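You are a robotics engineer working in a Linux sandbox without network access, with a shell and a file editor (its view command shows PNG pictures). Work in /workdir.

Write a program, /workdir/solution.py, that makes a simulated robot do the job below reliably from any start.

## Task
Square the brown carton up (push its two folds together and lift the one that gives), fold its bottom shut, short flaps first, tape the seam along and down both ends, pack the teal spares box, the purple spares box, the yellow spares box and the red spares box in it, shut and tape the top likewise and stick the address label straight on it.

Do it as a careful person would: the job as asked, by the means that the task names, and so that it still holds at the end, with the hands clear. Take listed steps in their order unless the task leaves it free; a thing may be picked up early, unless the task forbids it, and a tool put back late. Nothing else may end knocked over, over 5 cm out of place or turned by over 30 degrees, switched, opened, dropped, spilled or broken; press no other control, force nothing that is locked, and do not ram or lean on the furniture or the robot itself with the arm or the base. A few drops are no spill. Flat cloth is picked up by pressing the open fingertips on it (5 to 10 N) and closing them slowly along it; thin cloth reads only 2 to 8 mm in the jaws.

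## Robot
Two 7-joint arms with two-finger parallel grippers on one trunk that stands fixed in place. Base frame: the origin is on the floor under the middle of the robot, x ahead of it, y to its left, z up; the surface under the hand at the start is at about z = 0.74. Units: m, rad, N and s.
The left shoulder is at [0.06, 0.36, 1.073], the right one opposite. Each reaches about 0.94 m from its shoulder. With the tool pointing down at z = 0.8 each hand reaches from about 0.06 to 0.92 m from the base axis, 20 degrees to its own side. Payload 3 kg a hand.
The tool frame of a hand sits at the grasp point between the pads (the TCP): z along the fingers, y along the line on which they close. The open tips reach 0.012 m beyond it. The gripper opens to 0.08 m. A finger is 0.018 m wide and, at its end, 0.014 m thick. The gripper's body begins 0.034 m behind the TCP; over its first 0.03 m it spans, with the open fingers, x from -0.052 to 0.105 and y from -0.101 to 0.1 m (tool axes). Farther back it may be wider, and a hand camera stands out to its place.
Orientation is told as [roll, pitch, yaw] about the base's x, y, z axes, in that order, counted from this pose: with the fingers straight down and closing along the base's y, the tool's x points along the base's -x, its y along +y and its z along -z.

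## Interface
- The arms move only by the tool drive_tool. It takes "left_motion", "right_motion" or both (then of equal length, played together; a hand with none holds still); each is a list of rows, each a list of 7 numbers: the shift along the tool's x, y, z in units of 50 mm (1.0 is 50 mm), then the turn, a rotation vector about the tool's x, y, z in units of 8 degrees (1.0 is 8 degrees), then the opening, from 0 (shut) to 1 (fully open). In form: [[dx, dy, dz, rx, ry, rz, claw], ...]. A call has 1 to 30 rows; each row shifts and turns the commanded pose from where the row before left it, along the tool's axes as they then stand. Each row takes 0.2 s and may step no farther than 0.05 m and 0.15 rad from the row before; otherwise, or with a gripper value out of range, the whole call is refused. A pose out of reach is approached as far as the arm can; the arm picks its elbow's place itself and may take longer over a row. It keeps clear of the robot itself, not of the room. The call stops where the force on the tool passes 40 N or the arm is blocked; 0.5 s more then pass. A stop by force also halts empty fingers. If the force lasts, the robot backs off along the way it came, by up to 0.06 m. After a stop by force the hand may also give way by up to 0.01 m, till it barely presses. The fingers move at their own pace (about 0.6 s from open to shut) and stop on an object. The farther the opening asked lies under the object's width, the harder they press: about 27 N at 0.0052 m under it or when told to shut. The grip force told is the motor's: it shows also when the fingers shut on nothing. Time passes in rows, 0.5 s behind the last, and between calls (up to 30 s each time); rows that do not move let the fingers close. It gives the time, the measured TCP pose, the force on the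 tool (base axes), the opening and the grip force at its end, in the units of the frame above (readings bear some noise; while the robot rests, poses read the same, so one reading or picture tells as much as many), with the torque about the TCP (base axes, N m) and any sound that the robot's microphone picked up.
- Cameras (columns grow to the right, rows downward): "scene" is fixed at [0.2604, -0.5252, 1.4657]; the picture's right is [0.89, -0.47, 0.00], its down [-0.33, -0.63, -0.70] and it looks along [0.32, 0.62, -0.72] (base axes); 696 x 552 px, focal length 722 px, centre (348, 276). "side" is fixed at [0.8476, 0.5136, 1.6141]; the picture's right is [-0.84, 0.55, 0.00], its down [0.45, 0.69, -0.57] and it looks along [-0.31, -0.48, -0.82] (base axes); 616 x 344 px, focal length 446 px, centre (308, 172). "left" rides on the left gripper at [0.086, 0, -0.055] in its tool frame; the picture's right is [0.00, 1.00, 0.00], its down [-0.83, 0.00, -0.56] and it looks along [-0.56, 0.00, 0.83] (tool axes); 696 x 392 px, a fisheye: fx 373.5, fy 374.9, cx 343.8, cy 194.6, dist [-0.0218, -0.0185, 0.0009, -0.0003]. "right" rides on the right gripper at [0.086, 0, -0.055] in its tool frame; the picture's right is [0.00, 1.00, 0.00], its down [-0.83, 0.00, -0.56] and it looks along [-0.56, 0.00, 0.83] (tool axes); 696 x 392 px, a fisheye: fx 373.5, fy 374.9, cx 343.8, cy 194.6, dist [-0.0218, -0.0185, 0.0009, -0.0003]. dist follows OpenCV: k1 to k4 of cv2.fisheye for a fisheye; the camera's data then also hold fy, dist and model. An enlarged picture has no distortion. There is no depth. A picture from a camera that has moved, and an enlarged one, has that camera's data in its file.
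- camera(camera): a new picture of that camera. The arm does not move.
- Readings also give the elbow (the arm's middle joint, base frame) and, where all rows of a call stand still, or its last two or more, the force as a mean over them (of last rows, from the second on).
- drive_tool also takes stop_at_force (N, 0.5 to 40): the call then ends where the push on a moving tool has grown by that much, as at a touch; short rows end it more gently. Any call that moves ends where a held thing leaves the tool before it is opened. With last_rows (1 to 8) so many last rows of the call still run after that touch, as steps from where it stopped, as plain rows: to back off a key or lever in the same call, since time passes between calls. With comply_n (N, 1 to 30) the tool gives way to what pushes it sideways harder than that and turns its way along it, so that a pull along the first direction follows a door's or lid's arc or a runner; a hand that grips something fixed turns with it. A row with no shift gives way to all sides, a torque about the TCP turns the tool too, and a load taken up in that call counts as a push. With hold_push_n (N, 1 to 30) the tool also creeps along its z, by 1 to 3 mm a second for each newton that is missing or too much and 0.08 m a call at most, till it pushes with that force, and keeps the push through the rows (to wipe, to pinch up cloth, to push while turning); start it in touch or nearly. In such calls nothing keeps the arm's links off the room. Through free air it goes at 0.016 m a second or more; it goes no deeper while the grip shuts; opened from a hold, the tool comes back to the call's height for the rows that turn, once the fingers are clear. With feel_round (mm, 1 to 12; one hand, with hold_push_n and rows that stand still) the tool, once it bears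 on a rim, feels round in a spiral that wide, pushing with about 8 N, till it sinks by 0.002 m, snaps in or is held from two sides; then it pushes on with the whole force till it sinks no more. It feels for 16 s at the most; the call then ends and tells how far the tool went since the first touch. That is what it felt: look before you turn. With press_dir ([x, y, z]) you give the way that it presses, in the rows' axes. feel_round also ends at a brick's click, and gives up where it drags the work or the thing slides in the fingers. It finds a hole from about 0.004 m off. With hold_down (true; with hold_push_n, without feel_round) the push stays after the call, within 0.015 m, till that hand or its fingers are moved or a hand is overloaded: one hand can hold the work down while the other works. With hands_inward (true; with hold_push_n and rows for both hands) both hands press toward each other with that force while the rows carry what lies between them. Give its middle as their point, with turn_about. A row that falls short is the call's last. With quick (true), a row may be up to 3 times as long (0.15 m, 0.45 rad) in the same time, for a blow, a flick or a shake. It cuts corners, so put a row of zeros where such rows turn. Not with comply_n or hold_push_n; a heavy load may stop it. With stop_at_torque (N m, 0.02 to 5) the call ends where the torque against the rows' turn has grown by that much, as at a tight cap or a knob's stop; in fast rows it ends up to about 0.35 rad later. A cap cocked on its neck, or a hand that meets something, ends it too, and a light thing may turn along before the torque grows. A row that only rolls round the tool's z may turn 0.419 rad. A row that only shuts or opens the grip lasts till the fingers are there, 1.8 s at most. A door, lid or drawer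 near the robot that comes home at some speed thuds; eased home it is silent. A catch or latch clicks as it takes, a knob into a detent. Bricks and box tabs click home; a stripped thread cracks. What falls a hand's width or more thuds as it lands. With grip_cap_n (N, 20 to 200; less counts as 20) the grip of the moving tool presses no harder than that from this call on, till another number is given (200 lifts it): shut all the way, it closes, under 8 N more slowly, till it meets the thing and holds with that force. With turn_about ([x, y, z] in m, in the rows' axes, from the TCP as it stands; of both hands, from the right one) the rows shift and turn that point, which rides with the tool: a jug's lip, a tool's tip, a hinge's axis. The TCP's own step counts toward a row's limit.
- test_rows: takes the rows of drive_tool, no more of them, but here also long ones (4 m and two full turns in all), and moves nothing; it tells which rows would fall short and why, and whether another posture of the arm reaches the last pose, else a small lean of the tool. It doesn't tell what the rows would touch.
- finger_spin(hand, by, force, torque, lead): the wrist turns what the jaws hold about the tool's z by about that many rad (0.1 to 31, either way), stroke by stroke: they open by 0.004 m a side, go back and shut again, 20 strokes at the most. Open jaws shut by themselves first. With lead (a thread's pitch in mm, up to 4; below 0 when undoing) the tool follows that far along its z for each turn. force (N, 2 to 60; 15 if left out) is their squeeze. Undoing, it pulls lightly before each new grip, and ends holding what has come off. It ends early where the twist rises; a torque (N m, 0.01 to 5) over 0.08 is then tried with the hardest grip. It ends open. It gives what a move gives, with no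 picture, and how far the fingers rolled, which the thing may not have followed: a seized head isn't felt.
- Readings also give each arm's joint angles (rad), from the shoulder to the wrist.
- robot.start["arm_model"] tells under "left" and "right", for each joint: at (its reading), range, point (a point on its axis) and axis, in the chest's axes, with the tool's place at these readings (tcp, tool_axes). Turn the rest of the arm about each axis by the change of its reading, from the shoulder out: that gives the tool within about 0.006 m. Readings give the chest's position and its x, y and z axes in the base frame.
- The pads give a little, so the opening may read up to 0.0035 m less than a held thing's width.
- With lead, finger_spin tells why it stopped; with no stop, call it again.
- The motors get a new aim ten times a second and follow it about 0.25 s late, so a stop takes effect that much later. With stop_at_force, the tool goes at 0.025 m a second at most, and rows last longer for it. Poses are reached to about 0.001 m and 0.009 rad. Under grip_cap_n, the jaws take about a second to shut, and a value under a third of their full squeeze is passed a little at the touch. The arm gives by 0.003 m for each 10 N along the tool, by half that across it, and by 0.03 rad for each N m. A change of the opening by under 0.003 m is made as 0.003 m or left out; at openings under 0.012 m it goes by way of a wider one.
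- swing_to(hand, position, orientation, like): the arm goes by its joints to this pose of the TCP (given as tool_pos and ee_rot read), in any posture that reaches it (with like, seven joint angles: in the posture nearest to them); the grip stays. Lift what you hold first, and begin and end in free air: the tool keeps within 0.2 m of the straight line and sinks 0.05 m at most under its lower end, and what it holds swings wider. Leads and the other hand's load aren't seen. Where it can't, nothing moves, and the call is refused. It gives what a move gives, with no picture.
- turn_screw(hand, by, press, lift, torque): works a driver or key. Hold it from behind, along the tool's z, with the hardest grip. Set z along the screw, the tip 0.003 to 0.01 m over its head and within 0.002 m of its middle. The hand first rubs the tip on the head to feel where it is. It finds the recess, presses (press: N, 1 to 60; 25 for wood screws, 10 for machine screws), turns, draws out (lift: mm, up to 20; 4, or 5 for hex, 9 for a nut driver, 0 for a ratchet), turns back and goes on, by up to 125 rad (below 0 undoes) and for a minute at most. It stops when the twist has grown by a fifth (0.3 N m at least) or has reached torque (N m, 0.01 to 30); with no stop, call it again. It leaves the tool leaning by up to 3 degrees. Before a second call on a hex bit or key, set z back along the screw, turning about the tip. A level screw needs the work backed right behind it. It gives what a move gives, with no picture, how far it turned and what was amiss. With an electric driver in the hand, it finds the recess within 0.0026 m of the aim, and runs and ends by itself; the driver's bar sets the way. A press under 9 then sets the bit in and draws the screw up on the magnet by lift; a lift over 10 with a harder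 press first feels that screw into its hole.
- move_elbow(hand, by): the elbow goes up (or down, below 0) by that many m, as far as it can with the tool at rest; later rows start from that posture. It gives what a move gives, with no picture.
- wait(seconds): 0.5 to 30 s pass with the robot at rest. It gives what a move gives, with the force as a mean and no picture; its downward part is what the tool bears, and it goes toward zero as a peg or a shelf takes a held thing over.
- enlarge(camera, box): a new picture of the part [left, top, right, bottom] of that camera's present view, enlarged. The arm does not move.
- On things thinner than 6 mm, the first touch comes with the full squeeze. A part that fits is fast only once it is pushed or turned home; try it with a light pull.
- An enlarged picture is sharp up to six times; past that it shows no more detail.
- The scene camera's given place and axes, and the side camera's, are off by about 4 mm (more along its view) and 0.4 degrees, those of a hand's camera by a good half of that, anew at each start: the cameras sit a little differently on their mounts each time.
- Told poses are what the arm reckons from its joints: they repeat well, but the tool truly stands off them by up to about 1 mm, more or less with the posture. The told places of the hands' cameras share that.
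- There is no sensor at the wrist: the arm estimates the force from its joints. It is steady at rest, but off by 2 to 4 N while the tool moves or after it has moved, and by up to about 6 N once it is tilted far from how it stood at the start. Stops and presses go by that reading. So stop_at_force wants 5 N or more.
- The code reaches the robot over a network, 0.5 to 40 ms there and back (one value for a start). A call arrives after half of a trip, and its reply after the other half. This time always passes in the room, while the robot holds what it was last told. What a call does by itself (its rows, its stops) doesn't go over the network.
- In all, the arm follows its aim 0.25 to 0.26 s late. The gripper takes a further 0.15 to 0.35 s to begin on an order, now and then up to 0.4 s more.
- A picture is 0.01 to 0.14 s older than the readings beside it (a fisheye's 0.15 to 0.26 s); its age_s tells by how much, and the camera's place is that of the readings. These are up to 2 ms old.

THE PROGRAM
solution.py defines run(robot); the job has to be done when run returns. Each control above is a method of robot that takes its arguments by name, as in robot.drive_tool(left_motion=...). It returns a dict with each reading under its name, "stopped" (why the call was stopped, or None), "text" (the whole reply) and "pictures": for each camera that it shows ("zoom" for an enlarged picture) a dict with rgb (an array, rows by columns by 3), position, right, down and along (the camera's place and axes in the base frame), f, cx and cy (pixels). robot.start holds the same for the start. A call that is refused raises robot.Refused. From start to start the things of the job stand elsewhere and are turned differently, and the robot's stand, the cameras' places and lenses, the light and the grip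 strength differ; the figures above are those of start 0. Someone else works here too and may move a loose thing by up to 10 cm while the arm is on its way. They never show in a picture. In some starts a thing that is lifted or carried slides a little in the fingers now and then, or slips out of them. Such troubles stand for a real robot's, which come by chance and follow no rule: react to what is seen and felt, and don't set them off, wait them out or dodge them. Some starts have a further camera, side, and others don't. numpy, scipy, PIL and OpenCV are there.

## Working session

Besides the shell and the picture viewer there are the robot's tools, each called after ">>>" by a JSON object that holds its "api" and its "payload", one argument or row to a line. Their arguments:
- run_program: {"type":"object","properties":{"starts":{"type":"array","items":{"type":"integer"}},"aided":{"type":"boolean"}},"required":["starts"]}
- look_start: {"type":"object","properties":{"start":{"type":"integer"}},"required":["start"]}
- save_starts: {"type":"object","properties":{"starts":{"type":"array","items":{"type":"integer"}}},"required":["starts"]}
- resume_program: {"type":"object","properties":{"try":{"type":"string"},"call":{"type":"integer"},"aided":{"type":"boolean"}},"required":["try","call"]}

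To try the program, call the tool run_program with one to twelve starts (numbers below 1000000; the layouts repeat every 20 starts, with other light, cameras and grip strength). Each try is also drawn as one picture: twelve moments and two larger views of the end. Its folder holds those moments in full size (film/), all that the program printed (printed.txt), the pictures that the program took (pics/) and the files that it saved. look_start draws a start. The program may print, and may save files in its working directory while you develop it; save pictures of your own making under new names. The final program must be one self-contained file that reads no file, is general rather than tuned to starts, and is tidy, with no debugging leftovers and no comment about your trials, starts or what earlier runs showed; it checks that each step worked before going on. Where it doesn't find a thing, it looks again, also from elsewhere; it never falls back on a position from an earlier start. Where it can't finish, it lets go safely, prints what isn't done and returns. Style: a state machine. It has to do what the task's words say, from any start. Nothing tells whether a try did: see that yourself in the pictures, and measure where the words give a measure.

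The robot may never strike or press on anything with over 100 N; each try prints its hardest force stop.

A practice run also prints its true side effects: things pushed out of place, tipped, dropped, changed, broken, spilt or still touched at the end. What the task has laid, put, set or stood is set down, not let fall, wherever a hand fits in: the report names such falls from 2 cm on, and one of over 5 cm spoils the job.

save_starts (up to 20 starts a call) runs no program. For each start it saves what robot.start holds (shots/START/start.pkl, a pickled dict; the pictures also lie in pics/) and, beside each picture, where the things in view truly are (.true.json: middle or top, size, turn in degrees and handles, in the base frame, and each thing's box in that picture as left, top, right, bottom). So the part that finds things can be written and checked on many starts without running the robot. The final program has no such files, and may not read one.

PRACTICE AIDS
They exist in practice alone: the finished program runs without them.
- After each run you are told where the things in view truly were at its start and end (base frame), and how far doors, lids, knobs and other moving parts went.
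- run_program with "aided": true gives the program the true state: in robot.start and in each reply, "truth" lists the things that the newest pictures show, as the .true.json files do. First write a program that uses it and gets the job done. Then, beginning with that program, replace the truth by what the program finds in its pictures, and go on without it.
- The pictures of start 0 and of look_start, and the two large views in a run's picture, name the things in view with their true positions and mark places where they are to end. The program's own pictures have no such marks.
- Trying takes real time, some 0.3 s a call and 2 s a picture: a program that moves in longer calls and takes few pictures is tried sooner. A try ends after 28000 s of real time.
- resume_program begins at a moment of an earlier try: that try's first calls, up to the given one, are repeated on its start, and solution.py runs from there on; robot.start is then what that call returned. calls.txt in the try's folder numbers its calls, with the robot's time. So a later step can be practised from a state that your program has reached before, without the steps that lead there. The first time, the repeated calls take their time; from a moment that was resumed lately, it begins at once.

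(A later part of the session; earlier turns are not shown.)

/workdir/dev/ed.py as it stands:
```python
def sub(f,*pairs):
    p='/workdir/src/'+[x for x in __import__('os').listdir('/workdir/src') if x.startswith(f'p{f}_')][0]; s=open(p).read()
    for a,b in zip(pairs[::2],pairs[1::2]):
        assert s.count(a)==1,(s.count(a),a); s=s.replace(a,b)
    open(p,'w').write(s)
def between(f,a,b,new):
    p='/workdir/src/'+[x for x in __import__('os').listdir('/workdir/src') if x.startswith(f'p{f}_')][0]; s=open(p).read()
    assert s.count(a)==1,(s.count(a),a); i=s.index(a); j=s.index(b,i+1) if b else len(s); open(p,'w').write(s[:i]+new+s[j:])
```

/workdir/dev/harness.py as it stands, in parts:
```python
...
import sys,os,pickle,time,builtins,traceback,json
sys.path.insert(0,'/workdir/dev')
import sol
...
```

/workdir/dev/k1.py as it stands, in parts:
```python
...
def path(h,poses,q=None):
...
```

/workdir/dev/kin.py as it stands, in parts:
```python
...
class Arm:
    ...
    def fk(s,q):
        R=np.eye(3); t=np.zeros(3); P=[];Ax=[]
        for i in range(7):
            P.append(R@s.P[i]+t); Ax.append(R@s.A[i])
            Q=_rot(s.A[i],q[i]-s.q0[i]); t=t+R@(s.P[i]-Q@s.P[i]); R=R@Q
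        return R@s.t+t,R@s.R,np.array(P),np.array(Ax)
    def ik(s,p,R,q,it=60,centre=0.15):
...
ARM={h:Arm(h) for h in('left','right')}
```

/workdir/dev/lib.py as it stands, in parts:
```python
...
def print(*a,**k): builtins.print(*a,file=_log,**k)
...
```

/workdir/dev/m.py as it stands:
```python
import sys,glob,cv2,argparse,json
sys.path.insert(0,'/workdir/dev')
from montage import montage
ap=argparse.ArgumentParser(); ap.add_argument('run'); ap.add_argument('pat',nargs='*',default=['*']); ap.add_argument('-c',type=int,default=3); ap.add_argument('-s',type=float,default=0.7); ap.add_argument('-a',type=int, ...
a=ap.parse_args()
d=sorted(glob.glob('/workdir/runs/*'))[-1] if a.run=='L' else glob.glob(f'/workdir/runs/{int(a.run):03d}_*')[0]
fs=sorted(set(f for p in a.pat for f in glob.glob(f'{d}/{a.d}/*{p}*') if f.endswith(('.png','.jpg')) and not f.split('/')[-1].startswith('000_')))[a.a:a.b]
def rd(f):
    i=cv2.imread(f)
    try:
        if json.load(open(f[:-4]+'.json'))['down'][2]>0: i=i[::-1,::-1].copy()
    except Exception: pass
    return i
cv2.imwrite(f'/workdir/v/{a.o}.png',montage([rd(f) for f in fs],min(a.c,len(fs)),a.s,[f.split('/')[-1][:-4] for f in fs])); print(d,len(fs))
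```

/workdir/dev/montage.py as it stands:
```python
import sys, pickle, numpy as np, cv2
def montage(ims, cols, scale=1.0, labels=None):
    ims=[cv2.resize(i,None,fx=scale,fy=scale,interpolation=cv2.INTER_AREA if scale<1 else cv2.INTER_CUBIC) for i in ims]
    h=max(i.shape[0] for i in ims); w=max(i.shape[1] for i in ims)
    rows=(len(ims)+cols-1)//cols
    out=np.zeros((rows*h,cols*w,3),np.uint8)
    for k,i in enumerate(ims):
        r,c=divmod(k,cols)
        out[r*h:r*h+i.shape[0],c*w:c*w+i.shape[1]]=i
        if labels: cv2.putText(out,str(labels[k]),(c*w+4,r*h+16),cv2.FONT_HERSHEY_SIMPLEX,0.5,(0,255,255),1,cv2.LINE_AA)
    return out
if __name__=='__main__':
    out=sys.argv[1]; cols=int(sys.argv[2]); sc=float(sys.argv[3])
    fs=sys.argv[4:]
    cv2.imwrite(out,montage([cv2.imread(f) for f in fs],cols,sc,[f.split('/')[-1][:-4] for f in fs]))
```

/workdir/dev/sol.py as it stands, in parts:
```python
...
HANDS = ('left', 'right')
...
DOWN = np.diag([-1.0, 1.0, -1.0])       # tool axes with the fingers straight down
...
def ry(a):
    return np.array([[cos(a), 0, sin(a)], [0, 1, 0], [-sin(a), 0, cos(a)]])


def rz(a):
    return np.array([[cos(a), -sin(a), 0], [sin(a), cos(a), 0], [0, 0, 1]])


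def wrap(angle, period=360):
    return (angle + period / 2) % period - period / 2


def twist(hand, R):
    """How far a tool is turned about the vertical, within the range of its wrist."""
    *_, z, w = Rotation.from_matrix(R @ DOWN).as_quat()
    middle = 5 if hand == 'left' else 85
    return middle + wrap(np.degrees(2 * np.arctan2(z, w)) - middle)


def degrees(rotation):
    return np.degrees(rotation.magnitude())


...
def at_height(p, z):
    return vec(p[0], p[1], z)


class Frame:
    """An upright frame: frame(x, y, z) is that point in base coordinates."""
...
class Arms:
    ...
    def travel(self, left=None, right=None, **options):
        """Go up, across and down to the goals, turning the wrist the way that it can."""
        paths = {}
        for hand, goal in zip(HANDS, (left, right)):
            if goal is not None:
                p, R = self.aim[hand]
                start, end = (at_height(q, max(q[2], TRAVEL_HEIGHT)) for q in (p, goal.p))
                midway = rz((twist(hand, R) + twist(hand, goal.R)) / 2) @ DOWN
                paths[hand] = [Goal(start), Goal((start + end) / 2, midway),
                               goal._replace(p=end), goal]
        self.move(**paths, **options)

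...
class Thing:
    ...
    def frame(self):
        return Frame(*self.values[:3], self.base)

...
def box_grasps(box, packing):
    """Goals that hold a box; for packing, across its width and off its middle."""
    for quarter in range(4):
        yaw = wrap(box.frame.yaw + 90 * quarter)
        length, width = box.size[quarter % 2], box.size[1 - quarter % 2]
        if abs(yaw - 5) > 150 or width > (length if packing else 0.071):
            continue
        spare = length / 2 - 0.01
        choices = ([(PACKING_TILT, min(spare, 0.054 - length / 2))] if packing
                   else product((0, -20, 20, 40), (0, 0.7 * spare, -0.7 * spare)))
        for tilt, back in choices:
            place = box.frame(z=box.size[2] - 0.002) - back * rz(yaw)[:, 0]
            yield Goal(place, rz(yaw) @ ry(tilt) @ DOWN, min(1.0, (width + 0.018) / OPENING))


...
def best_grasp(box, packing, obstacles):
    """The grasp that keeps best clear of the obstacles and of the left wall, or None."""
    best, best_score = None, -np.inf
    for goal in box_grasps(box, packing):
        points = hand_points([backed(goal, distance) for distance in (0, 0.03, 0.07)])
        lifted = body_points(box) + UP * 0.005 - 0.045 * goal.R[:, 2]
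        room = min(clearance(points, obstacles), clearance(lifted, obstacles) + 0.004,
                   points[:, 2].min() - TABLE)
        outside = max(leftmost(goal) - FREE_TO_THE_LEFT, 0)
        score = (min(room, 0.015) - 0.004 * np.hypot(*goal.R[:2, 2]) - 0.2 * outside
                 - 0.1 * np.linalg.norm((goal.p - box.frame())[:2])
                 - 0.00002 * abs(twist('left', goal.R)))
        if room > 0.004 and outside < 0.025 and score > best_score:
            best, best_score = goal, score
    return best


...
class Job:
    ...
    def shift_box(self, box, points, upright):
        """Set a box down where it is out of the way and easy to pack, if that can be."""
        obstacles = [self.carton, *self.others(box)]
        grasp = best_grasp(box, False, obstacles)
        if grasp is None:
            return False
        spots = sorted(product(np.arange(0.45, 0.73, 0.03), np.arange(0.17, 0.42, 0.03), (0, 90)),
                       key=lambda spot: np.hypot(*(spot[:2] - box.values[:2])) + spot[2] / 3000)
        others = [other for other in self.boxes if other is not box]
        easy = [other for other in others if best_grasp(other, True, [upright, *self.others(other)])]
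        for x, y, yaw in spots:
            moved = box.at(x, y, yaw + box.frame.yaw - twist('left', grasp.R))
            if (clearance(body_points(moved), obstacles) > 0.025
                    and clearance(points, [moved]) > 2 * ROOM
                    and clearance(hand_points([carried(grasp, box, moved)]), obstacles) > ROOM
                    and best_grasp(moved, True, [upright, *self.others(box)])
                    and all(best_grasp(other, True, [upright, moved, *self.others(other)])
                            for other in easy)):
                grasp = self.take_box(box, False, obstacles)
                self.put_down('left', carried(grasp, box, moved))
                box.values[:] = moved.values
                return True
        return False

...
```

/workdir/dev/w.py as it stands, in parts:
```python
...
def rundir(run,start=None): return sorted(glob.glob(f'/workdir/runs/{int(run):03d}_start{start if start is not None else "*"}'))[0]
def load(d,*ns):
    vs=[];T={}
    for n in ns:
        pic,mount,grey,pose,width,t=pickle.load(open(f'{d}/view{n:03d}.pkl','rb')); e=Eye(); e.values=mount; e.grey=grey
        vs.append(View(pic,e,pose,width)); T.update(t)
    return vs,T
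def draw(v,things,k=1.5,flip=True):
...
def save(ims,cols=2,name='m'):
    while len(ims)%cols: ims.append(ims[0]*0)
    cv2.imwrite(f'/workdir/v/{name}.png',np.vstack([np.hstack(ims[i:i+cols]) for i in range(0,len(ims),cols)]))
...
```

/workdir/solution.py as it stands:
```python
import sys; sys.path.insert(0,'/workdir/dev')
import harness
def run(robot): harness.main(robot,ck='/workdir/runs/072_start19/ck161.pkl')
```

```bash
cd /workdir && grep -E '^(19[0-7]|21[1-6]) ' runs/075*/trace.txt | cut -c1-190; grep -n "def pack" -A32 dev/steps.py | cut -c1-220; python3 dev/m.py L 187_left 193_left 197_left -c 3 -s 0.8; ls runs/075*/pics | tr '\n' ' ' | cut -c1-600
```

```text
190 496s take_box:1147>pick_up:1112 L[0.649 0.336 0.778] F[-0.9 -0.8 1.0] T[0.13 -0.22 0.0] w0.0484 q[-0.2 0.6 0.3 2.0 -0.5 0.5 -1.4] el[0.31 0.4 1.28]  
191 498s take_box:1147>pick_up:1115 L[0.648 0.33 0.837] F[-0.8 -0.3 -0.7] T[0.08 -0.19 0.01] w0.0484 q[-0.3 0.5 0.3 2.1 -0.5 0.6 -1.4] el[0.28 0.39 1.31]  
192 503s pack:1526 L[0.543 -0.106 1.0] F[-0.3 -0.5 0.3] T[0.13 -0.09 0.03] w0.0484 q[0.3 0.6 0.6 1.5 -0.4 1.3 -0.1] el[0.27 0.25 1.3]  
194 504s pack:1530 L[0.544 -0.105 0.9] F[-0.7 -1.3 0.8] T[0.08 -0.14 -0.04] w0.0484 q[0.3 0.7 0.5 1.6 -0.4 1.1 -0.1] el[0.29 0.24 1.27]  
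195 510s pack:1531 L[0.544 -0.105 0.796] F[-1.7 -1.3 1.5] T[0.16 -0.26 0.03] w0.0484 q[0.4 0.9 0.5 1.6 -0.5 0.9 -0.0] el[0.32 0.22 1.22]  
196 511s pack:1535 L[0.544 -0.105 0.796] F[-1.6 -1.3 1.9] T[0.16 -0.26 0.03] w0.0623 q[0.4 0.9 0.5 1.6 -0.5 0.9 -0.0] el[0.32 0.22 1.22]  
197 514s pack:1537 L[0.543 -0.105 1.0] F[-0.5 -0.1 -1.1] T[0.15 -0.12 -0.09] w0.0623 q[0.3 0.6 0.6 1.5 -0.4 1.3 -0.1] el[0.26 0.25 1.3]  
211 532s take_box:1147>pick_up:1109 L[0.562 0.193 0.85] F[0.2 -0.7 2.1] T[0.15 -0.01 -0.06] w0.064 q[-0.3 0.4 0.6 2.3 -0.2 0.6 1.3] el[0.25 0.37 1.34]  
212 535s take_box:1147>pick_up:1110 L[0.557 0.188 0.78] F[-0.4 -1.0 1.8] T[0.18 -0.06 -0.04] w0.064 q[-0.2 0.6 0.4 2.2 -0.3 0.5 1.4] el[0.29 0.36 1.3]  
213 537s take_box:1147>pick_up:1112 L[0.557 0.188 0.78] F[-0.5 -0.9 1.5] T[0.18 -0.12 -0.06] w0.0445 q[-0.2 0.6 0.4 2.2 -0.3 0.5 1.4] el[0.29 0.36 1.3]  
214 538s take_box:1147>pick_up:1115 L[0.562 0.193 0.84] F[-0.8 -0.1 -1.2] T[0.11 -0.09 -0.02] w0.0445 q[-0.3 0.4 0.6 2.3 -0.2 0.6 1.3] el[0.26 0.37 1.33]  
215 544s pack:1526 L[0.524 -0.064 1.07] F[-1.4 -0.7 0.7] T[0.07 -0.16 -0.13] w0.0445 q[-1.4 -1.5 1.2 1.7 1.5 1.9 2.1] el[0.07 0.04 1.13]  
216 546s let_go:1032 L[0.528 -0.043 1.07] F[-1.2 -0.8 -0.2] T[0.1 -0.11 0.02] w0.0445 q[-1.4 -1.4 1.2 1.8 1.4 1.8 1.9] el[0.07 0.04 1.14]  
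290:def pack(b,name,C,Q,side,yb,floor,tilt=6*D,yt=0.021):
291-    t=b.T[name+' spares box']; B=A(*t['centre']); h=SIZE[name][2]
292-    yaw=t['yaw']*D+np.pi/2; step=np.pi/2 if name=='yellow' else np.pi
293-    yaw=(yaw+step/2)%step-step/2
294-    hand=lambda yaw: Rz(yaw)@Ry(-tilt)@R0 if False else Rz(yaw)@Ry(tilt)@R0
295-    R=hand(yaw); fwd=Rz(yaw)@A(1,0,0); p=B-fwd*(yb-yt); p[2]=0.74+h-0.002
296-    b.move(left=[(A(p[0],p[1],1.0),R,1.0),(p+A(0,0,0.03),)]); b.move(left=[(p,)],step=0.015); b.move(left=[(p,R,0)],hold=4); print(name,b.last['left_grip_width'])
297-    y2=np.arctan2(Q[1,0],Q[0,0])+side*np.pi/2; R2=hand(y2); q=C+Q@A(0,side*yt,0); q[2]=max(floor+h-0.002+0.001,0.797)
298-    b.move(left=[(A(p[0],p[1],1.0),),((A(p[0],p[1],1.0)+A(q[0],q[1],1.0))/2,hand((yaw+y2)/2)),(A(q[0],q[1],1.0),R2)],hold=1)
299-    b.move(left=[(A(q[0],q[1],0.87),)],step=0.02); b.move(left=[(q,)],step=0.008,hold=2); b.show('in',('left',)); b.pic('scene')
300-    b.move(left=[(q,R2,(SIZE[name][0]+0.012)/0.08)],hold=3); b.move(left=[(A(q[0],q[1],1.0),)],step=0.02,hold=1); b.pic('left'); print(b.T[name+' spares box'],b.T['brown carton']['centre'],b.sounds())
301-
302-def tape3(b,C,Q,PH=62,FAR=-20,zs=-0.055):
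303-    r=0.0125; hw=0.1138; W=lambda x,y,z: C+Q@A(x,y,z); X=Q@A(1,0,0)
304-    R=Q@Ry(-10*D)@R0
305-    b.move(left=[(W(-0.03,0.03,0.12),R,0.7),(W(-0.03,0,0.05),)])
306-    b.move(left=[(W(-0.03,0,0.006),R,0.7)],step=0.006,hold=2); b.show('hold')
307-    def go(pts,tag,step=0.008): b.move(right=[gun_pose(W(x,0,z),phi,Q) for x,z,phi in pts],step=step,ang=0.06,hold=2); gs(b,tag)
308-    g=gun_pose(W(0.06,-0.18,0.04),10,Q); b.move(right=g); print(b.last['right_joint angles'],b.last['right_elbow'])
309-    b.move(right=[gun_pose(W(0.15,-0.05,0.03),0,Q),gun_pose(W(0.15,0,-0.03),FAR,Q)])
310-    go([(hw+r+0.006,zs,FAR)],'before'); T0=A(*b.last['right_wrist_torque']); d=0.006
311-    for i in range(4):
312-        go([(hw+r-d,zs,FAR)],'far',0.004); f=roller_push(b,X,T0); print('   push',d,f)
313-        if f>4.5: break
314-        d+=min(0.004,(5.2-f)/600)
315-    b.pic('scene')
316-    arc=lambda a,d: (np.cos(a*D)*(r-d),np.sin(a*D)*(r-d))
317-    for z in (-0.047,-0.039,-0.03,-0.015): go([(hw+r-d,z,FAR)],'up'); print('   push',roller_push(b,X,T0))
318-    t=0.006
319-    go([(hw+r-d,0,FAR),(hw+r-d-0.002,0.006,FAR),(hw-0.002,r-0.002,FAR),(hw-0.012,r-0.003,FAR),(hw-0.025,r-t,FAR),(0.07,r-t,-5)],'over')
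320-    Rl=out_R(Q,1,27); L=W(0,0.06,0)-Rl@A(0.009,0,0.012)
321-    b.move(left=[(W(-0.05,0,0.05),),(W(-0.04,0.12,0.08),),(L+A(0,0,0.03),Rl,1.0)]); b.move(left=[(L+A(0,0,-0.008),)],step=0.008,hold=2); b.show('left on')
322-    go([(0,r-t,15)],'top'); go([(-0.06,r-t,42)],'top'); go([(-hw+0.01,r-t,PH)],'top')
/workdir/runs/075_start19 1
197_left.json 197_left.png 198_right.json 198_right.png 200_left.json 200_left.png 201_right.json 201_right.png 203_left.json 203_left.png 204_right.json 204_right.png 212_left.json 212_left.png 213_right.json 213_right.png 215_left.json 215_left.png 216_right.json 216_right.png 218_left.json 218_left.png 219_right.json 219_right.png 222_left.json 222_left.png 229_left.json 229_left.png 234_left.json 234_left.png 236_left.json 236_left.png 237_right.json 237_right.png 240_left.json 240_left.png 241_right.json 241_right.png 243_left.json 243_left.png 244_right.json 244_right.png 247_left.json 2
```

```bash
cd /workdir && python3 - <<'EOF'
import pickle,glob,numpy as np
s=pickle.load(open(sorted(glob.glob('shots/*/start.pkl'))[0],'rb'))
m=s['arm_model']['left']; print(type(m), m.keys() if isinstance(m,dict) else '')
J=m['joints'] if isinstance(m,dict) and 'joints' in m else m
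print([ (j['range']) for j in J])
EOF
sed -n 1,60p dev/kin.py | cut -c1-200; grep -l "pack(" runs/0[0-6]*/solution.py runs/070*/solution.py | tail -3
```

```text
<class 'dict'> dict_keys(['at', 'range', 'point', 'axis', 'slides', 'tcp', 'tool_axes'])
import numpy as np, pickle
from scipy.spatial.transform import Rotation as Rot
_s=pickle.load(open('/workdir/shots/19/start.pkl','rb'))
def _rot(a,t):
    K=np.array([[0,-a[2],a[1]],[a[2],0,-a[0]],[-a[1],a[0],0]]); return np.eye(3)+np.sin(t)*K+(1-np.cos(t))*K@K
class Arm:
    def __init__(s,h,start=_s):
        m=start['arm_model'][h]; s.q0=np.array(m['at']); s.lim=np.array(m['range']); o=np.array(start['chest position'])
        s.P=np.array(m['point'])+o; s.A=np.array(m['axis']); s.A/=np.linalg.norm(s.A,axis=1,keepdims=True)
        s.t=np.array(m['tcp'])+o; s.R=np.array(m['tool_axes']).T; u,_,v=np.linalg.svd(s.R); s.R=u@v
    def fk(s,q):
        R=np.eye(3); t=np.zeros(3); P=[];Ax=[]
        for i in range(7):
            P.append(R@s.P[i]+t); Ax.append(R@s.A[i])
            Q=_rot(s.A[i],q[i]-s.q0[i]); t=t+R@(s.P[i]-Q@s.P[i]); R=R@Q
        return R@s.t+t,R@s.R,np.array(P),np.array(Ax)
    def ik(s,p,R,q,it=60,centre=0.15):
        q=np.array(q,float); mid=s.lim.mean(1); hw=(s.lim[:,1]-s.lim[:,0])/2
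        for k in range(it):
            t,Q,P,Ax=s.fk(q); e=np.r_[p-t,0.3*Rot.from_matrix(R@Q.T).as_rotvec()]
            J=np.vstack([np.cross(Ax,t-P).T,0.3*Ax.T]); Ji=J.T@np.linalg.inv(J@J.T+1e-4*np.eye(6))
            x=(q-mid)/hw; g=-centre*x**5*(k<it-8)
            dq=Ji@e+(np.eye(7)-Ji@J)@g; n=np.abs(dq).max()
            q=np.clip(q+dq*min(1,0.3/max(n,1e-9)),s.lim[:,0],s.lim[:,1])
            if n<1e-4: break
        return q,np.linalg.norm(e)
    def margin(s,q): return np.minimum(q-s.lim[:,0],s.lim[:,1]-q).min()
    def sols(s,p,R,n=30,seed=0):
        rng=np.random.default_rng(seed); out=[]
        for _ in range(n):
            q,e=s.ik(np.array(p,float),R,rng.uniform(s.lim[:,0],s.lim[:,1])*[.6,.5,.6,1,1,1,1],it=120)
            if e<2e-3 and all(np.abs(q-o).max()>0.8 for o in out): out.append(q)
        return sorted(out,key=lambda q:-s.margin(q))
ARM={h:Arm(h) for h in('left','right')}Traceback (most recent call last):
  File "<stdin>", line 5, in <module>
TypeError: string indices must be integers, not 'str'
```

```bash
cd /workdir && python3 - <<'EOF'
import sys; sys.path.insert(0,'dev')
from kin import *
from sol import *
print(ARM['left'].lim.T)
a=ARM['left']
for py in (27,15,0):
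  for tw in (0,-15):
    f=Frame(.535,-.09,py)
    for z in (1.07,.797):
        R=f.R@rz(90+tw)@ry(6)@DOWN; q=np.array([0.3,0.6,0.6,1.5,-0.4,1.3,2.7]); q,e=a.ik(at_height(f(0,.021),z),R,q,it=200,centre=.05)
        print(py,tw,z,np.round(q,2),round(e,4),np.round(a.fk(q)[2][3],2))
EOF
grep -n "pack" runs/0[56]*/solution.py | tail -5 | cut -c1-250
```

```text
[[-2.86234 -1.72788 -2.86234  0.10472 -2.86234 -0.57596 -3.64774]
 [ 2.86234  1.72788  2.86234  3.03687  2.86234  3.12414  2.07694]]
27 0 1.07 [ 1.84  1.29 -1.8   1.72  1.34  1.69  2.08] 0.0091 [0.06 0.05 1.18]
27 0 0.797 [ 1.71  1.14 -1.1   1.85  1.33  0.98  2.05] 0.0 [0.09 0.05 1.17]
27 -15 1.07 [ 1.86  1.07 -1.66  1.73  1.16  1.54  1.89] 0.0 [0.06 0.07 1.23]
27 -15 0.797 [ 1.63  1.03 -0.99  1.84  1.22  0.91  1.81] 0.0 [0.11 0.06 1.2 ]
15 0 1.07 [ 1.85  1.1  -1.68  1.72  1.19  1.56  1.93] 0.0 [0.06 0.07 1.22]
15 0 0.797 [ 1.64  1.06 -1.01  1.84  1.25  0.93  1.86] 0.0 [0.11 0.06 1.19]
15 -15 1.07 [ 1.81  0.69 -1.38  1.74  0.8   1.29  1.83] 0.0 [0.09 0.13 1.31]
15 -15 0.797 [ 1.51  0.92 -0.85  1.84  1.07  0.82  1.65] 0.0 [0.14 0.08 1.22]
0 0 1.07 [ 1.79  0.68 -1.36  1.72  0.79  1.29  1.83] 0.0 [0.09 0.13 1.31]
0 0 0.797 [ 1.49  0.92 -0.84  1.82  1.06  0.83  1.65] 0.0 [0.14 0.08 1.22]
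0 -15 1.07 [ 0.89  0.26 -0.2   1.75  0.16  1.1   1.94] 0.0 [0.17 0.25 1.36]
0 -15 0.797 [ 1.27  0.78 -0.58  1.84  0.79  0.72  1.52] 0.0 [0.18 0.11 1.25]
```

```bash
cd /workdir && python3 - <<'EOF'
import sys; sys.path.insert(0,'dev')
from kin import *
from sol import *
for h in HANDS:
    a=ARM[h]; print(h,a.lim[6],a.q0[6])
    for d in (0,.5):
        q=a.q0.copy(); q[6]+=d; t,R,_,_=a.fk(q); print('  ',np.round(t,2),round(np.degrees(np.arctan2(*(R@DOWN)[[1,0],0])),1))
EOF
grep -E '^(1[5-9]|2[0-9]|3[4-9]|4[0-3]|12[89]|13[0-9]) ' runs/072*/trace.txt | sed -E 's/F\[[^]]*\] T\[[^]]*\] //g' | cut -c1-200
```

```text
left [-3.64774  2.07694] 0.15603
   [0.47 0.28 1.  ] -0.0
   [0.47 0.28 1.  ] 28.6
right [-3.64774  2.07694] 0.28972
   [ 0.61 -0.2   1.01] -0.0
   [ 0.61 -0.2   1.01] -28.7
16 31s square:1244 L[0.573 0.093 0.874] w0.048 q[0.4 0.4 0.1 2.1 -0.0 0.6 2.1] el[0.23 0.28 1.34] R[0.574 -0.321 0.874] w0.048 q[-0.0 0.2 0.1 2.3 -0.0 0.6 1.7] el[0.21 -0.35 1.36]  
17 32s square:1244 L[0.573 0.093 0.874] w0.048 q[0.4 0.4 0.1 2.1 -0.0 0.6 2.1] el[0.23 0.28 1.34] R[0.574 -0.321 0.874] w0.048 q[-0.0 0.2 0.1 2.3 -0.0 0.6 1.7] el[0.21 -0.35 1.36]  
20 33s square:1249 L[0.573 0.092 0.784] w0.048 q[0.6 0.6 -0.1 2.1 0.2 0.5 1.9] el[0.26 0.23 1.29] R[0.573 -0.322 0.785] w0.048 q[0.0 0.5 0.1 2.3 -0.1 0.4 1.7] el[0.27 -0.35 1.32]  
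21 35s square:1250 L[0.572 0.088 0.754] w0.048 q[0.7 0.7 -0.2 2.1 0.3 0.5 1.9] el[0.27 0.2 1.27] R[0.573 -0.318 0.754] w0.048 q[0.0 0.5 0.0 2.3 -0.1 0.3 1.7] el[0.29 -0.35 1.3]  
22 37s square:1252 L[0.574 0.084 0.754] w0.0481 q[0.8 0.7 -0.3 2.0 0.3 0.5 1.8] el[0.26 0.19 1.27] R[0.574 -0.313 0.754] w0.048 q[0.0 0.5 0.0 2.3 -0.1 0.3 1.7] el[0.29 -0.35 1.3]  
23 40s square:1253 L[0.573 0.085 0.762] w0.0478 q[0.8 0.7 -0.3 2.0 0.3 0.5 1.8] el[0.26 0.19 1.27] R[0.573 -0.308 0.797] w0.048 q[0.0 0.4 0.1 2.3 -0.1 0.4 1.7] el[0.26 -0.35 1.33]  
24 46s square:1254 L[0.574 0.082 0.944] w0.048 q[0.5 0.2 -0.1 2.2 1.0 0.7 1.2] el[0.2 0.3 1.36] R[0.573 -0.103 0.884] w0.048 q[-0.2 0.4 0.6 2.2 0.9 0.5 1.1] el[0.25 -0.35 1.34]  
25 72s square:1255>wait:188 L[0.573 0.082 0.944] w0.048 q[0.5 0.2 -0.1 2.2 1.0 0.7 1.2] el[0.2 0.3 1.36] R[0.573 -0.103 0.884] w0.048 q[-0.2 0.4 0.6 2.2 0.9 0.5 1.1] el[0.25 -0.35 1.34]  
26 92s square:1256>wait:188 L[0.573 0.082 0.944] w0.048 q[0.5 0.2 -0.1 2.2 1.0 0.7 1.2] el[0.2 0.3 1.36] R[0.573 -0.103 0.884] w0.048 q[-0.2 0.4 0.6 2.2 0.9 0.5 1.1] el[0.25 -0.35 1.34]  
27 98s square:1257 L[0.573 0.021 0.972] w0.048 q[0.9 0.3 -0.3 1.9 0.1 0.9 2.1] el[0.19 0.24 1.35] R[0.573 -0.192 0.771] w0.048 q[-0.5 0.7 0.6 2.2 1.0 0.6 0.6] el[0.31 -0.44 1.26]  
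28 102s square:1258 L[0.573 -0.024 0.976] w0.048 q[1.0 0.4 -0.4 1.8 0.2 1.0 2.1] el[0.19 0.21 1.33] R[0.573 -0.231 0.771] w0.048 q[-0.5 0.7 0.6 2.2 1.0 0.7 0.6] el[0.31 -0.45 1.27]  
29 103s square:1259 L[0.573 0.004 1.002] w0.048 q[1.0 0.3 -0.5 1.9 0.2 1.0 2.1] el[0.18 0.23 1.35] R[0.573 -0.232 0.851] w0.048 q[-0.6 0.5 0.6 2.2 1.0 0.8 0.7] el[0.26 -0.43 1.32]  
34 120s stand_up:1291>turn_over:1265 L[0.573 0.062 1.053] w0.08 q[0.8 0.1 -0.4 2.1 0.7 0.9 1.0] el[0.15 0.31 1.38] R[0.576 -0.279 1.053] w0.08 q[-0.6 -0.1 0.6 2.2 0.6 1.1 0.7] el[0.13 -0.35 1.39]  
35 123s stand_up:1291>turn_over:1266 L[0.574 0.015 0.934] w0.08 q[0.6 0.4 -0.3 2.2 2.0 1.3 -0.4] el[0.24 0.26 1.33] R[0.575 -0.231 0.935] w0.08 q[-0.7 0.4 0.6 2.3 1.4 1.2 -0.4] el[0.24 -0.46 1.33]  
36 126s stand_up:1291>turn_over:1267 L[0.573 0.016 0.874] w0.08 q[0.6 0.6 -0.3 2.2 2.1 1.4 -0.4] el[0.27 0.24 1.29] R[0.575 -0.231 0.875] w0.08 q[-0.7 0.6 0.6 2.2 1.4 1.2 -0.5] el[0.27 -0.48 1.29]  
37 128s stand_up:1291>turn_over:1269 L[0.574 -0.007 0.874] w0.08 q[0.6 0.6 -0.3 2.1 2.1 1.3 -0.4] el[0.27 0.23 1.29] R[0.575 -0.209 0.875] w0.08 q[-0.7 0.6 0.6 2.2 1.4 1.1 -0.5] el[0.28 -0.47 1.29]  
38 130s stand_up:1291>turn_over:1271 L[0.575 -0.011 0.874] w0.08 q[0.6 0.6 -0.3 2.1 2.1 1.3 -0.4] el[0.27 0.23 1.29] R[0.576 -0.205 0.875] w0.08 q[-0.6 0.6 0.6 2.2 1.4 1.1 -0.5] el[0.28 -0.47 1.29]  
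39 134s stand_up:1291>turn_over:1275 L[0.511 0.007 0.882] w0.08 q[0.6 0.4 -0.1 2.4 2.3 1.2 1.0] el[0.23 0.26 1.33] R[0.598 -0.167 0.884] w0.08 q[-0.3 0.9 0.4 1.6 0.8 1.6 1.4] el[0.35 -0.42 1.21]  
40 136s stand_up:1291>turn_over:1276 L[0.512 0.006 0.872] w0.08 q[0.6 0.4 -0.1 2.4 2.3 1.2 1.0] el[0.24 0.25 1.32] R[0.598 -0.167 0.872] w0.08 q[-0.3 0.9 0.4 1.6 0.8 1.6 1.4] el[0.35 -0.42 1.2]  
41 138s stand_up:1291>turn_over:1277 L[0.496 0.033 0.93] w0.08 q[0.6 0.2 -0.2 2.5 2.2 1.2 1.1] el[0.19 0.29 1.36] R[0.612 -0.194 0.931] w0.08 q[-0.4 0.8 0.4 1.6 0.8 1.7 1.5] el[0.34 -0.43 1.23]  
42 141s stand_up:1291>turn_over:1278 L[0.458 0.062 1.07] w0.08 q[0.5 -0.3 0.1 2.6 0.6 0.5 1.7] el[0.04 0.36 1.4] R[0.612 -0.242 1.071] w0.08 q[-0.4 0.2 0.5 1.9 0.4 1.3 0.5] el[0.2 -0.37 1.37]  
43 145s turn_over:1279>rest:205 L[0.54 0.3 1.09] w0.08 q[0.3 -0.2 -0.2 2.2 -0.0 1.1 0.2] el[0.08 0.37 1.4] R[0.54 -0.3 1.091] w0.08 q[-0.3 -0.2 0.4 2.3 0.1 1.1 0.0] el[0.07 -0.33 1.4]  
129 378s set_upright:1432>rest:205 L[0.54 0.3 1.09] w0.08 q[-0.3 -0.2 0.4 2.2 0.1 1.1 0.1] el[0.08 0.33 1.4] R[0.54 -0.301 1.09] w0.08 q[-0.7 -0.3 0.8 2.2 0.2 1.1 -0.1] el[0.07 -0.3 1.39]  
130 382s set_upright:1433>turn_over:1265 L[0.515 0.08 1.054] w0.08 q[-0.1 -0.1 0.6 2.3 0.8 0.8 1.1] el[0.09 0.32 1.4] R[0.558 -0.257 1.053] w0.08 q[-0.7 -0.1 0.8 2.2 0.6 1.1 0.6] el[0.12 -0.34 1.39]  
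131 386s set_upright:1433>turn_over:1266 L[0.492 0.03 0.959] w0.08 q[0.0 0.2 0.4 2.6 2.3 1.2 -1.3] el[0.2 0.33 1.37] R[0.523 -0.213 0.959] w0.08 q[-0.9 0.4 0.8 2.4 1.4 1.3 -1.1] el[0.21 -0.46 1.34]  
132 389s set_upright:1433>turn_over:1267 L[0.491 0.03 0.898] w0.08 q[-0.0 0.4 0.4 2.5 2.3 1.3 -1.5] el[0.26 0.33 1.33] R[0.522 -0.213 0.899] w0.08 q[-0.8 0.6 0.7 2.4 1.4 1.2 -1.2] el[0.25 -0.49 1.3]  
133 390s set_upright:1433>turn_over:1269 L[0.494 0.009 0.898] w0.08 q[-0.0 0.4 0.4 2.5 2.3 1.2 -1.5] el[0.26 0.33 1.33] R[0.519 -0.192 0.899] w0.08 q[-0.8 0.6 0.7 2.4 1.4 1.2 -1.2] el[0.26 -0.49 1.3] 
134 392s set_upright:1433>turn_over:1271 L[0.495 0.005 0.898] w0.08 q[-0.0 0.4 0.4 2.5 2.3 1.2 -1.5] el[0.26 0.32 1.33] R[0.519 -0.189 0.899] w0.08 q[-0.8 0.6 0.7 2.4 1.4 1.2 -1.2] el[0.26 -0.49 1.3] 
135 397s set_upright:1433>turn_over:1275 L[0.531 0.017 0.832] w0.08 q[-0.1 0.6 0.5 2.3 2.4 0.9 0.0] el[0.3 0.34 1.29] R[0.62 -0.157 0.834] w0.08 q[-0.3 0.9 0.5 1.6 0.8 1.4 0.7] el[0.35 -0.43 1.2]  
136 398s set_upright:1433>turn_over:1276 L[0.532 0.017 0.821] w0.08 q[-0.1 0.6 0.5 2.3 2.3 0.9 -0.0] el[0.31 0.34 1.29] R[0.62 -0.157 0.822] w0.08 q[-0.3 1.0 0.5 1.6 0.8 1.4 0.7] el[0.36 -0.43 1.19]  
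137 401s set_upright:1433>turn_over:1277 L[0.517 0.046 0.882] w0.08 q[-0.2 0.4 0.6 2.4 2.3 0.9 0.1] el[0.25 0.34 1.34] R[0.632 -0.183 0.882] w0.08 q[-0.4 0.9 0.5 1.6 0.7 1.5 0.8] el[0.34 -0.44 1.22]  
138 403s set_upright:1433>turn_over:1278 L[0.458 0.061 0.993] w0.08 q[-0.1 -0.2 0.7 2.6 1.0 0.4 1.3] el[0.06 0.3 1.4] R[0.612 -0.242 0.992] w0.08 q[-0.4 0.3 0.5 2.0 0.4 1.2 0.5] el[0.22 -0.38 1.36]  
139 407s turn_over:1279>rest:205 L[0.54 0.301 1.091] w0.08 q[-0.3 -0.2 0.4 2.2 0.1 1.1 0.1] el[0.07 0.33 1.4] R[0.541 -0.3 1.09] w0.08 q[-0.3 -0.2 0.4 2.2 0.1 1.1 0.0] el[0.07 -0.33 1.4]  
```

```bash
cd /workdir && python3 - <<'EOF'
import sys; sys.path.insert(0,'/workdir/dev')
from ed import *
between(1,"def twist(hand, R):","def degrees(",'''def easy_yaw(hand, p):
    """The tool's yaw at p that has the wrist in the middle of its range."""
    s = SIDE[hand]
    return 1.2 * np.degrees(np.arctan2(p[1] - s * 0.36, p[0] - 0.06)) - s * 45


def twist(hand, goal):
    """How far a tool is turned about the vertical, counted within the range of its wrist."""
    *_, z, w = Rotation.from_matrix(goal[1] @ DOWN).as_quat()
    middle = easy_yaw(hand, goal[0])
    return middle + wrap(np.degrees(2 * np.arctan2(z, w)) - middle)


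''')
sub(1,"(twist(hand, R) + twist(hand, goal.R))","(twist(hand, (p, R)) + twist(hand, goal))")
sub(4,"""        yaw = wrap(box.frame.yaw + 90 * quarter)
""","""        yaw = box.frame.yaw + 90 * quarter
""","if abs(yaw - 5) > 150 or","if abs(wrap(yaw - easy_yaw('left', box.frame()))) > 145 or",
"0.00002 * abs(twist('left', goal.R))","0.00002 * abs(twist('left', goal) + 60)")
sub(5,"twist('left', grasp.R)","twist('left', grasp)","0.42, 0.03), (0, 90))","0.42, 0.03), (0, -90))","+ spot[2] / 3000","- spot[2] / 3000")
EOF
dev/S "ck='/workdir/runs/075_start19/ck198.pkl'"
```

```text
(no output)
```

>>> {"api": "resume_program", "payload": {
  "try": "075_start19",
  "call": 198,
  "aided": true
}}

```text
start 19: the program ran to its end; ended at 654 s after 75 calls; force stops 0; side effects: none; picture: runs/076_start19/film.png
truly, at the start (base frame, m): brown carton middle [0.573, -0.035, 0.742], turned -90.0 degrees; teal spares box middle [0.604, 0.352, 0.76], turned 169.0 degrees; brown carton inside top [0.528, -0.035, 0.823], turned -90.0 degrees; purple spares box middle [0.569, 0.201, 0.761], turned 141.0 degrees; yellow spares box middle [0.436, 0.169, 0.756], turned 78.0 degrees; red spares box middle [0.763, 0.076, 0.752], turned 166.0 degrees; address label middle [0.73, 0.215, 0.815], turned -90.0 degrees; brown carton back wall middle [0.573, -0.195, 0.751], turned to 178.0 degrees (shut 90.0, open 0.0); brown carton back top flap middle [0.664, -0.195, 0.751], turned to 0.0 degrees (shut 90.0, open 0.0); brown carton back bottom flap middle [0.482, -0.195, 0.751], turned to 0.0 degrees (shut 90.0, open 0.0); brown carton front top flap middle [0.664, -0.035, 0.742], turned to 0.0 degrees (shut 90.0, open 0.0); brown carton left wall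 middle [0.573, -0.005, 0.748], turned to 2.0 degrees (shut 90.0, open 0.0); brown carton left top flap middle [0.66, -0.005, 0.748], turned to 0.0 degrees (shut 90.0, open 0.0); red tape gun middle [0.604, -0.441, 0.769], turned 10.0 degrees; brown carton front bottom flap middle [0.482, -0.035, 0.742], turned to 0.0 degrees (shut 90.0, open 0.0); brown carton left bottom flap middle [0.486, -0.005, 0.748], turned to 0.0 degrees (shut 90.0, open 0.0)
truly, at the end (base frame, m): brown carton middle [0.496, -0.015, 0.792], turned 27.0 degrees; teal spares box middle [0.552, -0.119, 0.764], turned -152.0 degrees; brown carton inside top [0.533, -0.087, 0.748], turned 27.0 degrees; purple spares box middle [0.517, -0.05, 0.765], turned -152.0 degrees; yellow spares box middle [0.436, 0.169, 0.756], turned 78.0 degrees; red spares box middle [0.763, 0.076, 0.752], turned 166.0 degrees; address label middle [0.73, 0.215, 0.815], turned -90.0 degrees; brown carton back top flap middle [0.577, -0.169, 0.882], turned to -15.0 degrees (shut 90.0, open 0.0); brown carton left top flap middle [0.435, -0.139, 0.88], turned to 0.2 degrees (shut 90.0, open 0.0); brown carton back wall middle [0.572, -0.16, 0.792], turned to 90.4 degrees (shut 90.0, open 0.0); brown carton right top flap middle [0.634, -0.035, 0.88], turned to -1.2 degrees (shut 90.0, open 0.0); brown carton left wall middle [0.435, -0.139, 0.792], turned to 89.6 degrees (shut 90.0, open 0.0); red tape gun middle [0.604, -0.438, 0.769], turned 11.0 degrees; brown carton front top flap middle [0.491, -0.005, 0.882], turned to -14.8 degrees (shut 90.0, open 0.0); brown carton back bottom flap middle [0.553, -0.123, 0.742], turned to 90.0 degrees (shut 90.0, open 0.0); label feeder middle [0.756, 0.215, 0.777], turned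 -90.0 degrees
truly, parts that move: brown carton back wall turns from 90 (shut) to 0 (open) degrees: 178 at the start, 90.4 to 178 on the way, 90.4 at the end; brown carton back top flap turns from 90 (shut) to 0 (open) degrees: 0 at the start, -15 to 0 on the way, -15 at the end; brown carton back bottom flap turns from 90 (shut) to 0 (open) degrees: 0 at the start, 0 to 90 on the way, 90 at the end; brown carton front top flap turns from 90 (shut) to 0 (open) degrees: 0 at the start, -14.8 to 0 on the way, -14.8 at the end; brown carton left wall turns from 90 (shut) to 0 (open) degrees: 2 at the start, 2 to 89.6 on the way, 89.6 at the end; brown carton left top flap turns from 90 (shut) to 0 (open) degrees: 0 at the start, 0 to 0.2 on the way, 0.2 at the end; brown carton front bottom flap turns from 90 (shut) to 0 (open) degrees: 0 at the start, 0 to 90.2 on the way, 90.2 at the end; brown carton left bottom flap turns from 90 (shut) to 0 (open) degrees: 0 at the start, 0 to 89.9 on the way, 89.9 at the end
pack: stopped in row 7 (left hand): the arm was blocked (forearm on something outside); the commanded pose is now the measured one
pack: stopped in row 6 (left hand): the arm was blocked (forearm on something outside); the commanded pose is now the measured one
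pack: stopped in row 6 (left hand): the arm was blocked (forearm on something outside); the commanded pose is now the measured one
Not done: pack the boxes, fold its top shut, tape its top, stick the label on
```

```bash
cd /workdir && dev/L | cut -c1-200
```

```text
== /workdir/runs/076_start19
[198|514s] pack
     201 find Carton/Ss[0.534 -0.087] [28.0 1.0 -0.0 1.0 -15.0 -13.0] s0.95 err[-0.4 1.0] z0.792 yaw 27.0 bt=-15 ft=-15 bw=90 lw=90 rw=90 lb=90 rb=90
     210 near purple[0.569 0.203] [50.9] s1.00 err[0.1 1.6 -0.1]
[222|561s] pack
     225 find Carton/Ss[0.534 -0.086] [28.0 1.0 -1.0 1.0 -16.0 -14.0] s0.94 err[-0.4 1.2] z0.792 yaw 27.0 bt=-15 ft=-15 bw=90 lw=90 rw=90 lb=90 bb=90
     234 near red[0.763 0.076] [75.6] s1.00 err[0.0 0.0 -0.4]
    236 pick_up:1116 drive_tool  stopped in row 7 (left hand): the arm was blocked (forearm on something outside); the commanded pose 
!! pack: stopped in row 7 (left hand): the arm was blocked (forearm on something outside); the commanded pose is now the measured one
[239|594s] pack
     242 find Carton/Ss[0.534 -0.087] [28.0 1.0 -1.0 1.0 -16.0 -14.0] s0.95 err[-0.2 0.7] z0.792 yaw 27.0 ft=-15 bt=-15 rt=-1 bw=90 rw=90 lw=90 rb=90 lb=90
     251 near red[0.763 0.075] [75.7] s1.00 err[0.1 -0.7 -0.3]
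    253 pick_up:1116 drive_tool  stopped in row 6 (left hand): the arm was blocked (forearm on something outside); the commanded pose 
!! pack: stopped in row 6 (left hand): the arm was blocked (forearm on something outside); the commanded pose is now the measured one
[256|624s] pack
     259 find Carton/Ss[0.534 -0.087] [28.0 1.0 -2.0 0.0 -16.0 -14.0] s0.94 err[-0.1 0.8] z0.792 yaw 27.0 bt=-15 ft=-15 rt=-1 bw=90 lw=90 rw=90 lb=90 rb=90
     268 near red[0.763 0.076] [75.6] s1.00 err[-0.2 -0.2 -0.4]
    270 pick_up:1116 drive_tool  stopped in row 6 (left hand): the arm was blocked (forearm on something outside); the commanded pose 
!! pack: stopped in row 6 (left hand): the arm was blocked (forearm on something outside); the commanded pose is now the measured one
!! Not done: pack the boxes, fold its top shut, tape its top, stick the label on
END done 3 {'pack': 4} 654s
```

```bash
cd /workdir && grep -E '^(21[1-9]|22[01]|23[3-8]) ' runs/076*/trace.txt | cut -c1-190; python3 - <<'EOF'
import sys; sys.path.insert(0,'/workdir/dev')
from w import *
d=rundir(76); print(sorted(int(f[-7:-4]) for f in glob.glob(d+'/view*')))
vs,T=load(d,210,216,221,234)
save([draw(v,[],1.0) for v in vs])
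EOF
ls runs/076*/film
```

```text
211 532s take_box:1153>pick_up:1115 L[0.562 0.193 0.85] F[0.5 -0.6 2.7] T[0.12 -0.01 -0.1] w0.064 q[-0.3 0.4 0.6 2.3 -0.2 0.6 1.3] el[0.25 0.37 1.34]  
212 535s take_box:1153>pick_up:1116 L[0.557 0.187 0.78] F[-0.5 -0.8 2.2] T[0.19 -0.08 -0.05] w0.064 q[-0.2 0.6 0.4 2.2 -0.3 0.5 1.4] el[0.29 0.36 1.3]  
213 537s take_box:1153>pick_up:1118 L[0.557 0.187 0.78] F[-0.5 -1.1 1.2] T[0.16 -0.12 -0.05] w0.0445 q[-0.2 0.6 0.4 2.2 -0.3 0.5 1.4] el[0.29 0.36 1.3]  
214 538s take_box:1153>pick_up:1121 L[0.561 0.192 0.84] F[-1.2 -0.1 -0.6] T[0.08 -0.1 0.01] w0.0445 q[-0.3 0.4 0.6 2.3 -0.2 0.6 1.3] el[0.26 0.37 1.33]  
215 545s pack:1532 L[0.541 0.043 1.071] F[-0.7 0.9 0.7] T[-0.04 -0.04 0.04] w0.0445 q[-0.3 0.1 0.9 2.0 -0.1 1.1 -1.4] el[0.16 0.32 1.38]  
216 550s pack:1532 L[0.524 -0.069 1.0] F[-0.6 0.5 0.6] T[0.04 -0.08 -0.02] w0.0445 q[-0.2 0.5 1.1 1.9 -0.5 0.9 -3.2] el[0.26 0.33 1.33]  
218 552s pack:1536 L[0.524 -0.067 0.9] F[0.1 -0.2 1.7] T[0.06 -0.13 -0.03] w0.0445 q[-0.1 0.6 0.9 1.9 -0.7 0.8 -3.1] el[0.3 0.32 1.29]  
219 557s pack:1537 L[0.525 -0.067 0.797] F[0.2 -0.7 1.1] T[0.09 0.04 -0.02] w0.0445 q[0.0 0.8 0.7 1.9 -0.8 0.6 -3.0] el[0.33 0.3 1.24]  
220 558s pack:1541 L[0.525 -0.067 0.797] F[0.3 -0.7 1.6] T[0.08 0.03 -0.01] w0.0584 q[0.0 0.8 0.7 1.9 -0.8 0.6 -3.0] el[0.33 0.3 1.24]  
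221 561s pack:1543 L[0.523 -0.067 1.001] F[-0.2 0.0 -0.6] T[0.06 -0.03 -0.03] w0.0584 q[-0.2 0.5 1.1 1.9 -0.5 0.9 -3.2] el[0.26 0.33 1.33]  
233 582s take_box:1148>look:1055 L[0.752 0.033 0.887] F[-0.5 0.7 1.0] T[-0.07 -0.11 0.09] w0.08 q[0.3 1.0 0.5 1.0 -0.8 1.3 -1.1] el[0.35 0.24 1.17]  
235 583s take_box:1153>pick_up:1115 L[0.757 0.053 0.83] F[-0.3 0.3 1.7] T[-0.17 0.0 0.17] w0.058 q[0.2 1.1 0.4 1.0 -0.8 1.3 -1.0] el[0.36 0.25 1.15]  
236 586s take_box:1153>pick_up:1116 L[0.767 0.069 0.786] F[-0.3 0.7 1.8] T[-0.06 -0.17 0.02] w0.058 q[0.2 1.2 0.4 1.0 -0.8 1.2 -1.0] el[0.37 0.26 1.12]  stopped in row 7 (left hand): the arm
237 587s let_go:1038 L[0.758 0.056 0.82] F[-0.8 1.0 -0.5] T[-0.22 -0.32 0.0] w0.058 q[0.2 1.1 0.5 1.0 -0.8 1.3 -1.0] el[0.36 0.25 1.14]  
238 588s let_go:1039 L[0.756 0.048 0.843] F[-0.7 1.3 -0.2] T[-0.25 -0.22 0.02] w0.058 q[0.2 1.1 0.5 1.0 -0.8 1.3 -1.0] el[0.36 0.25 1.15] R[0.54 -0.3 1.114] F[1.3 0.4 -0.5] T[0.04 0.02 0.02]
[200, 201, 203, 204, 206, 207, 210, 217, 222, 224, 225, 227, 228, 230, 231, 234, 241, 242, 244, 245, 247, 248, 251, 258, 259, 261, 262, 264, 265, 268]
00_443s.png
01_469s.png
02_469s.png
03_494s.png
04_522s.png
05_550s.png
06_550s.png
07_582s.png
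08_613s.png
09_647s.png
10_647s.png
11_654s.pngTraceback (most recent call last):
  File "<stdin>", line 4, in <module>
  File "/workdir/dev/w.py", line 9, in load
    pic,mount,grey,pose,width,t=pickle.load(open(f'{d}/view{n:03d}.pkl','rb')); e=Eye(); e.values=mount; e.grey=grey
                                            ~~~~^^^^^^^^^^^^^^^^^^^^^^^^^^^^^
FileNotFoundError: [Errno 2] No such file or directory: '/workdir/runs/076_start19/view216.pkl'
```

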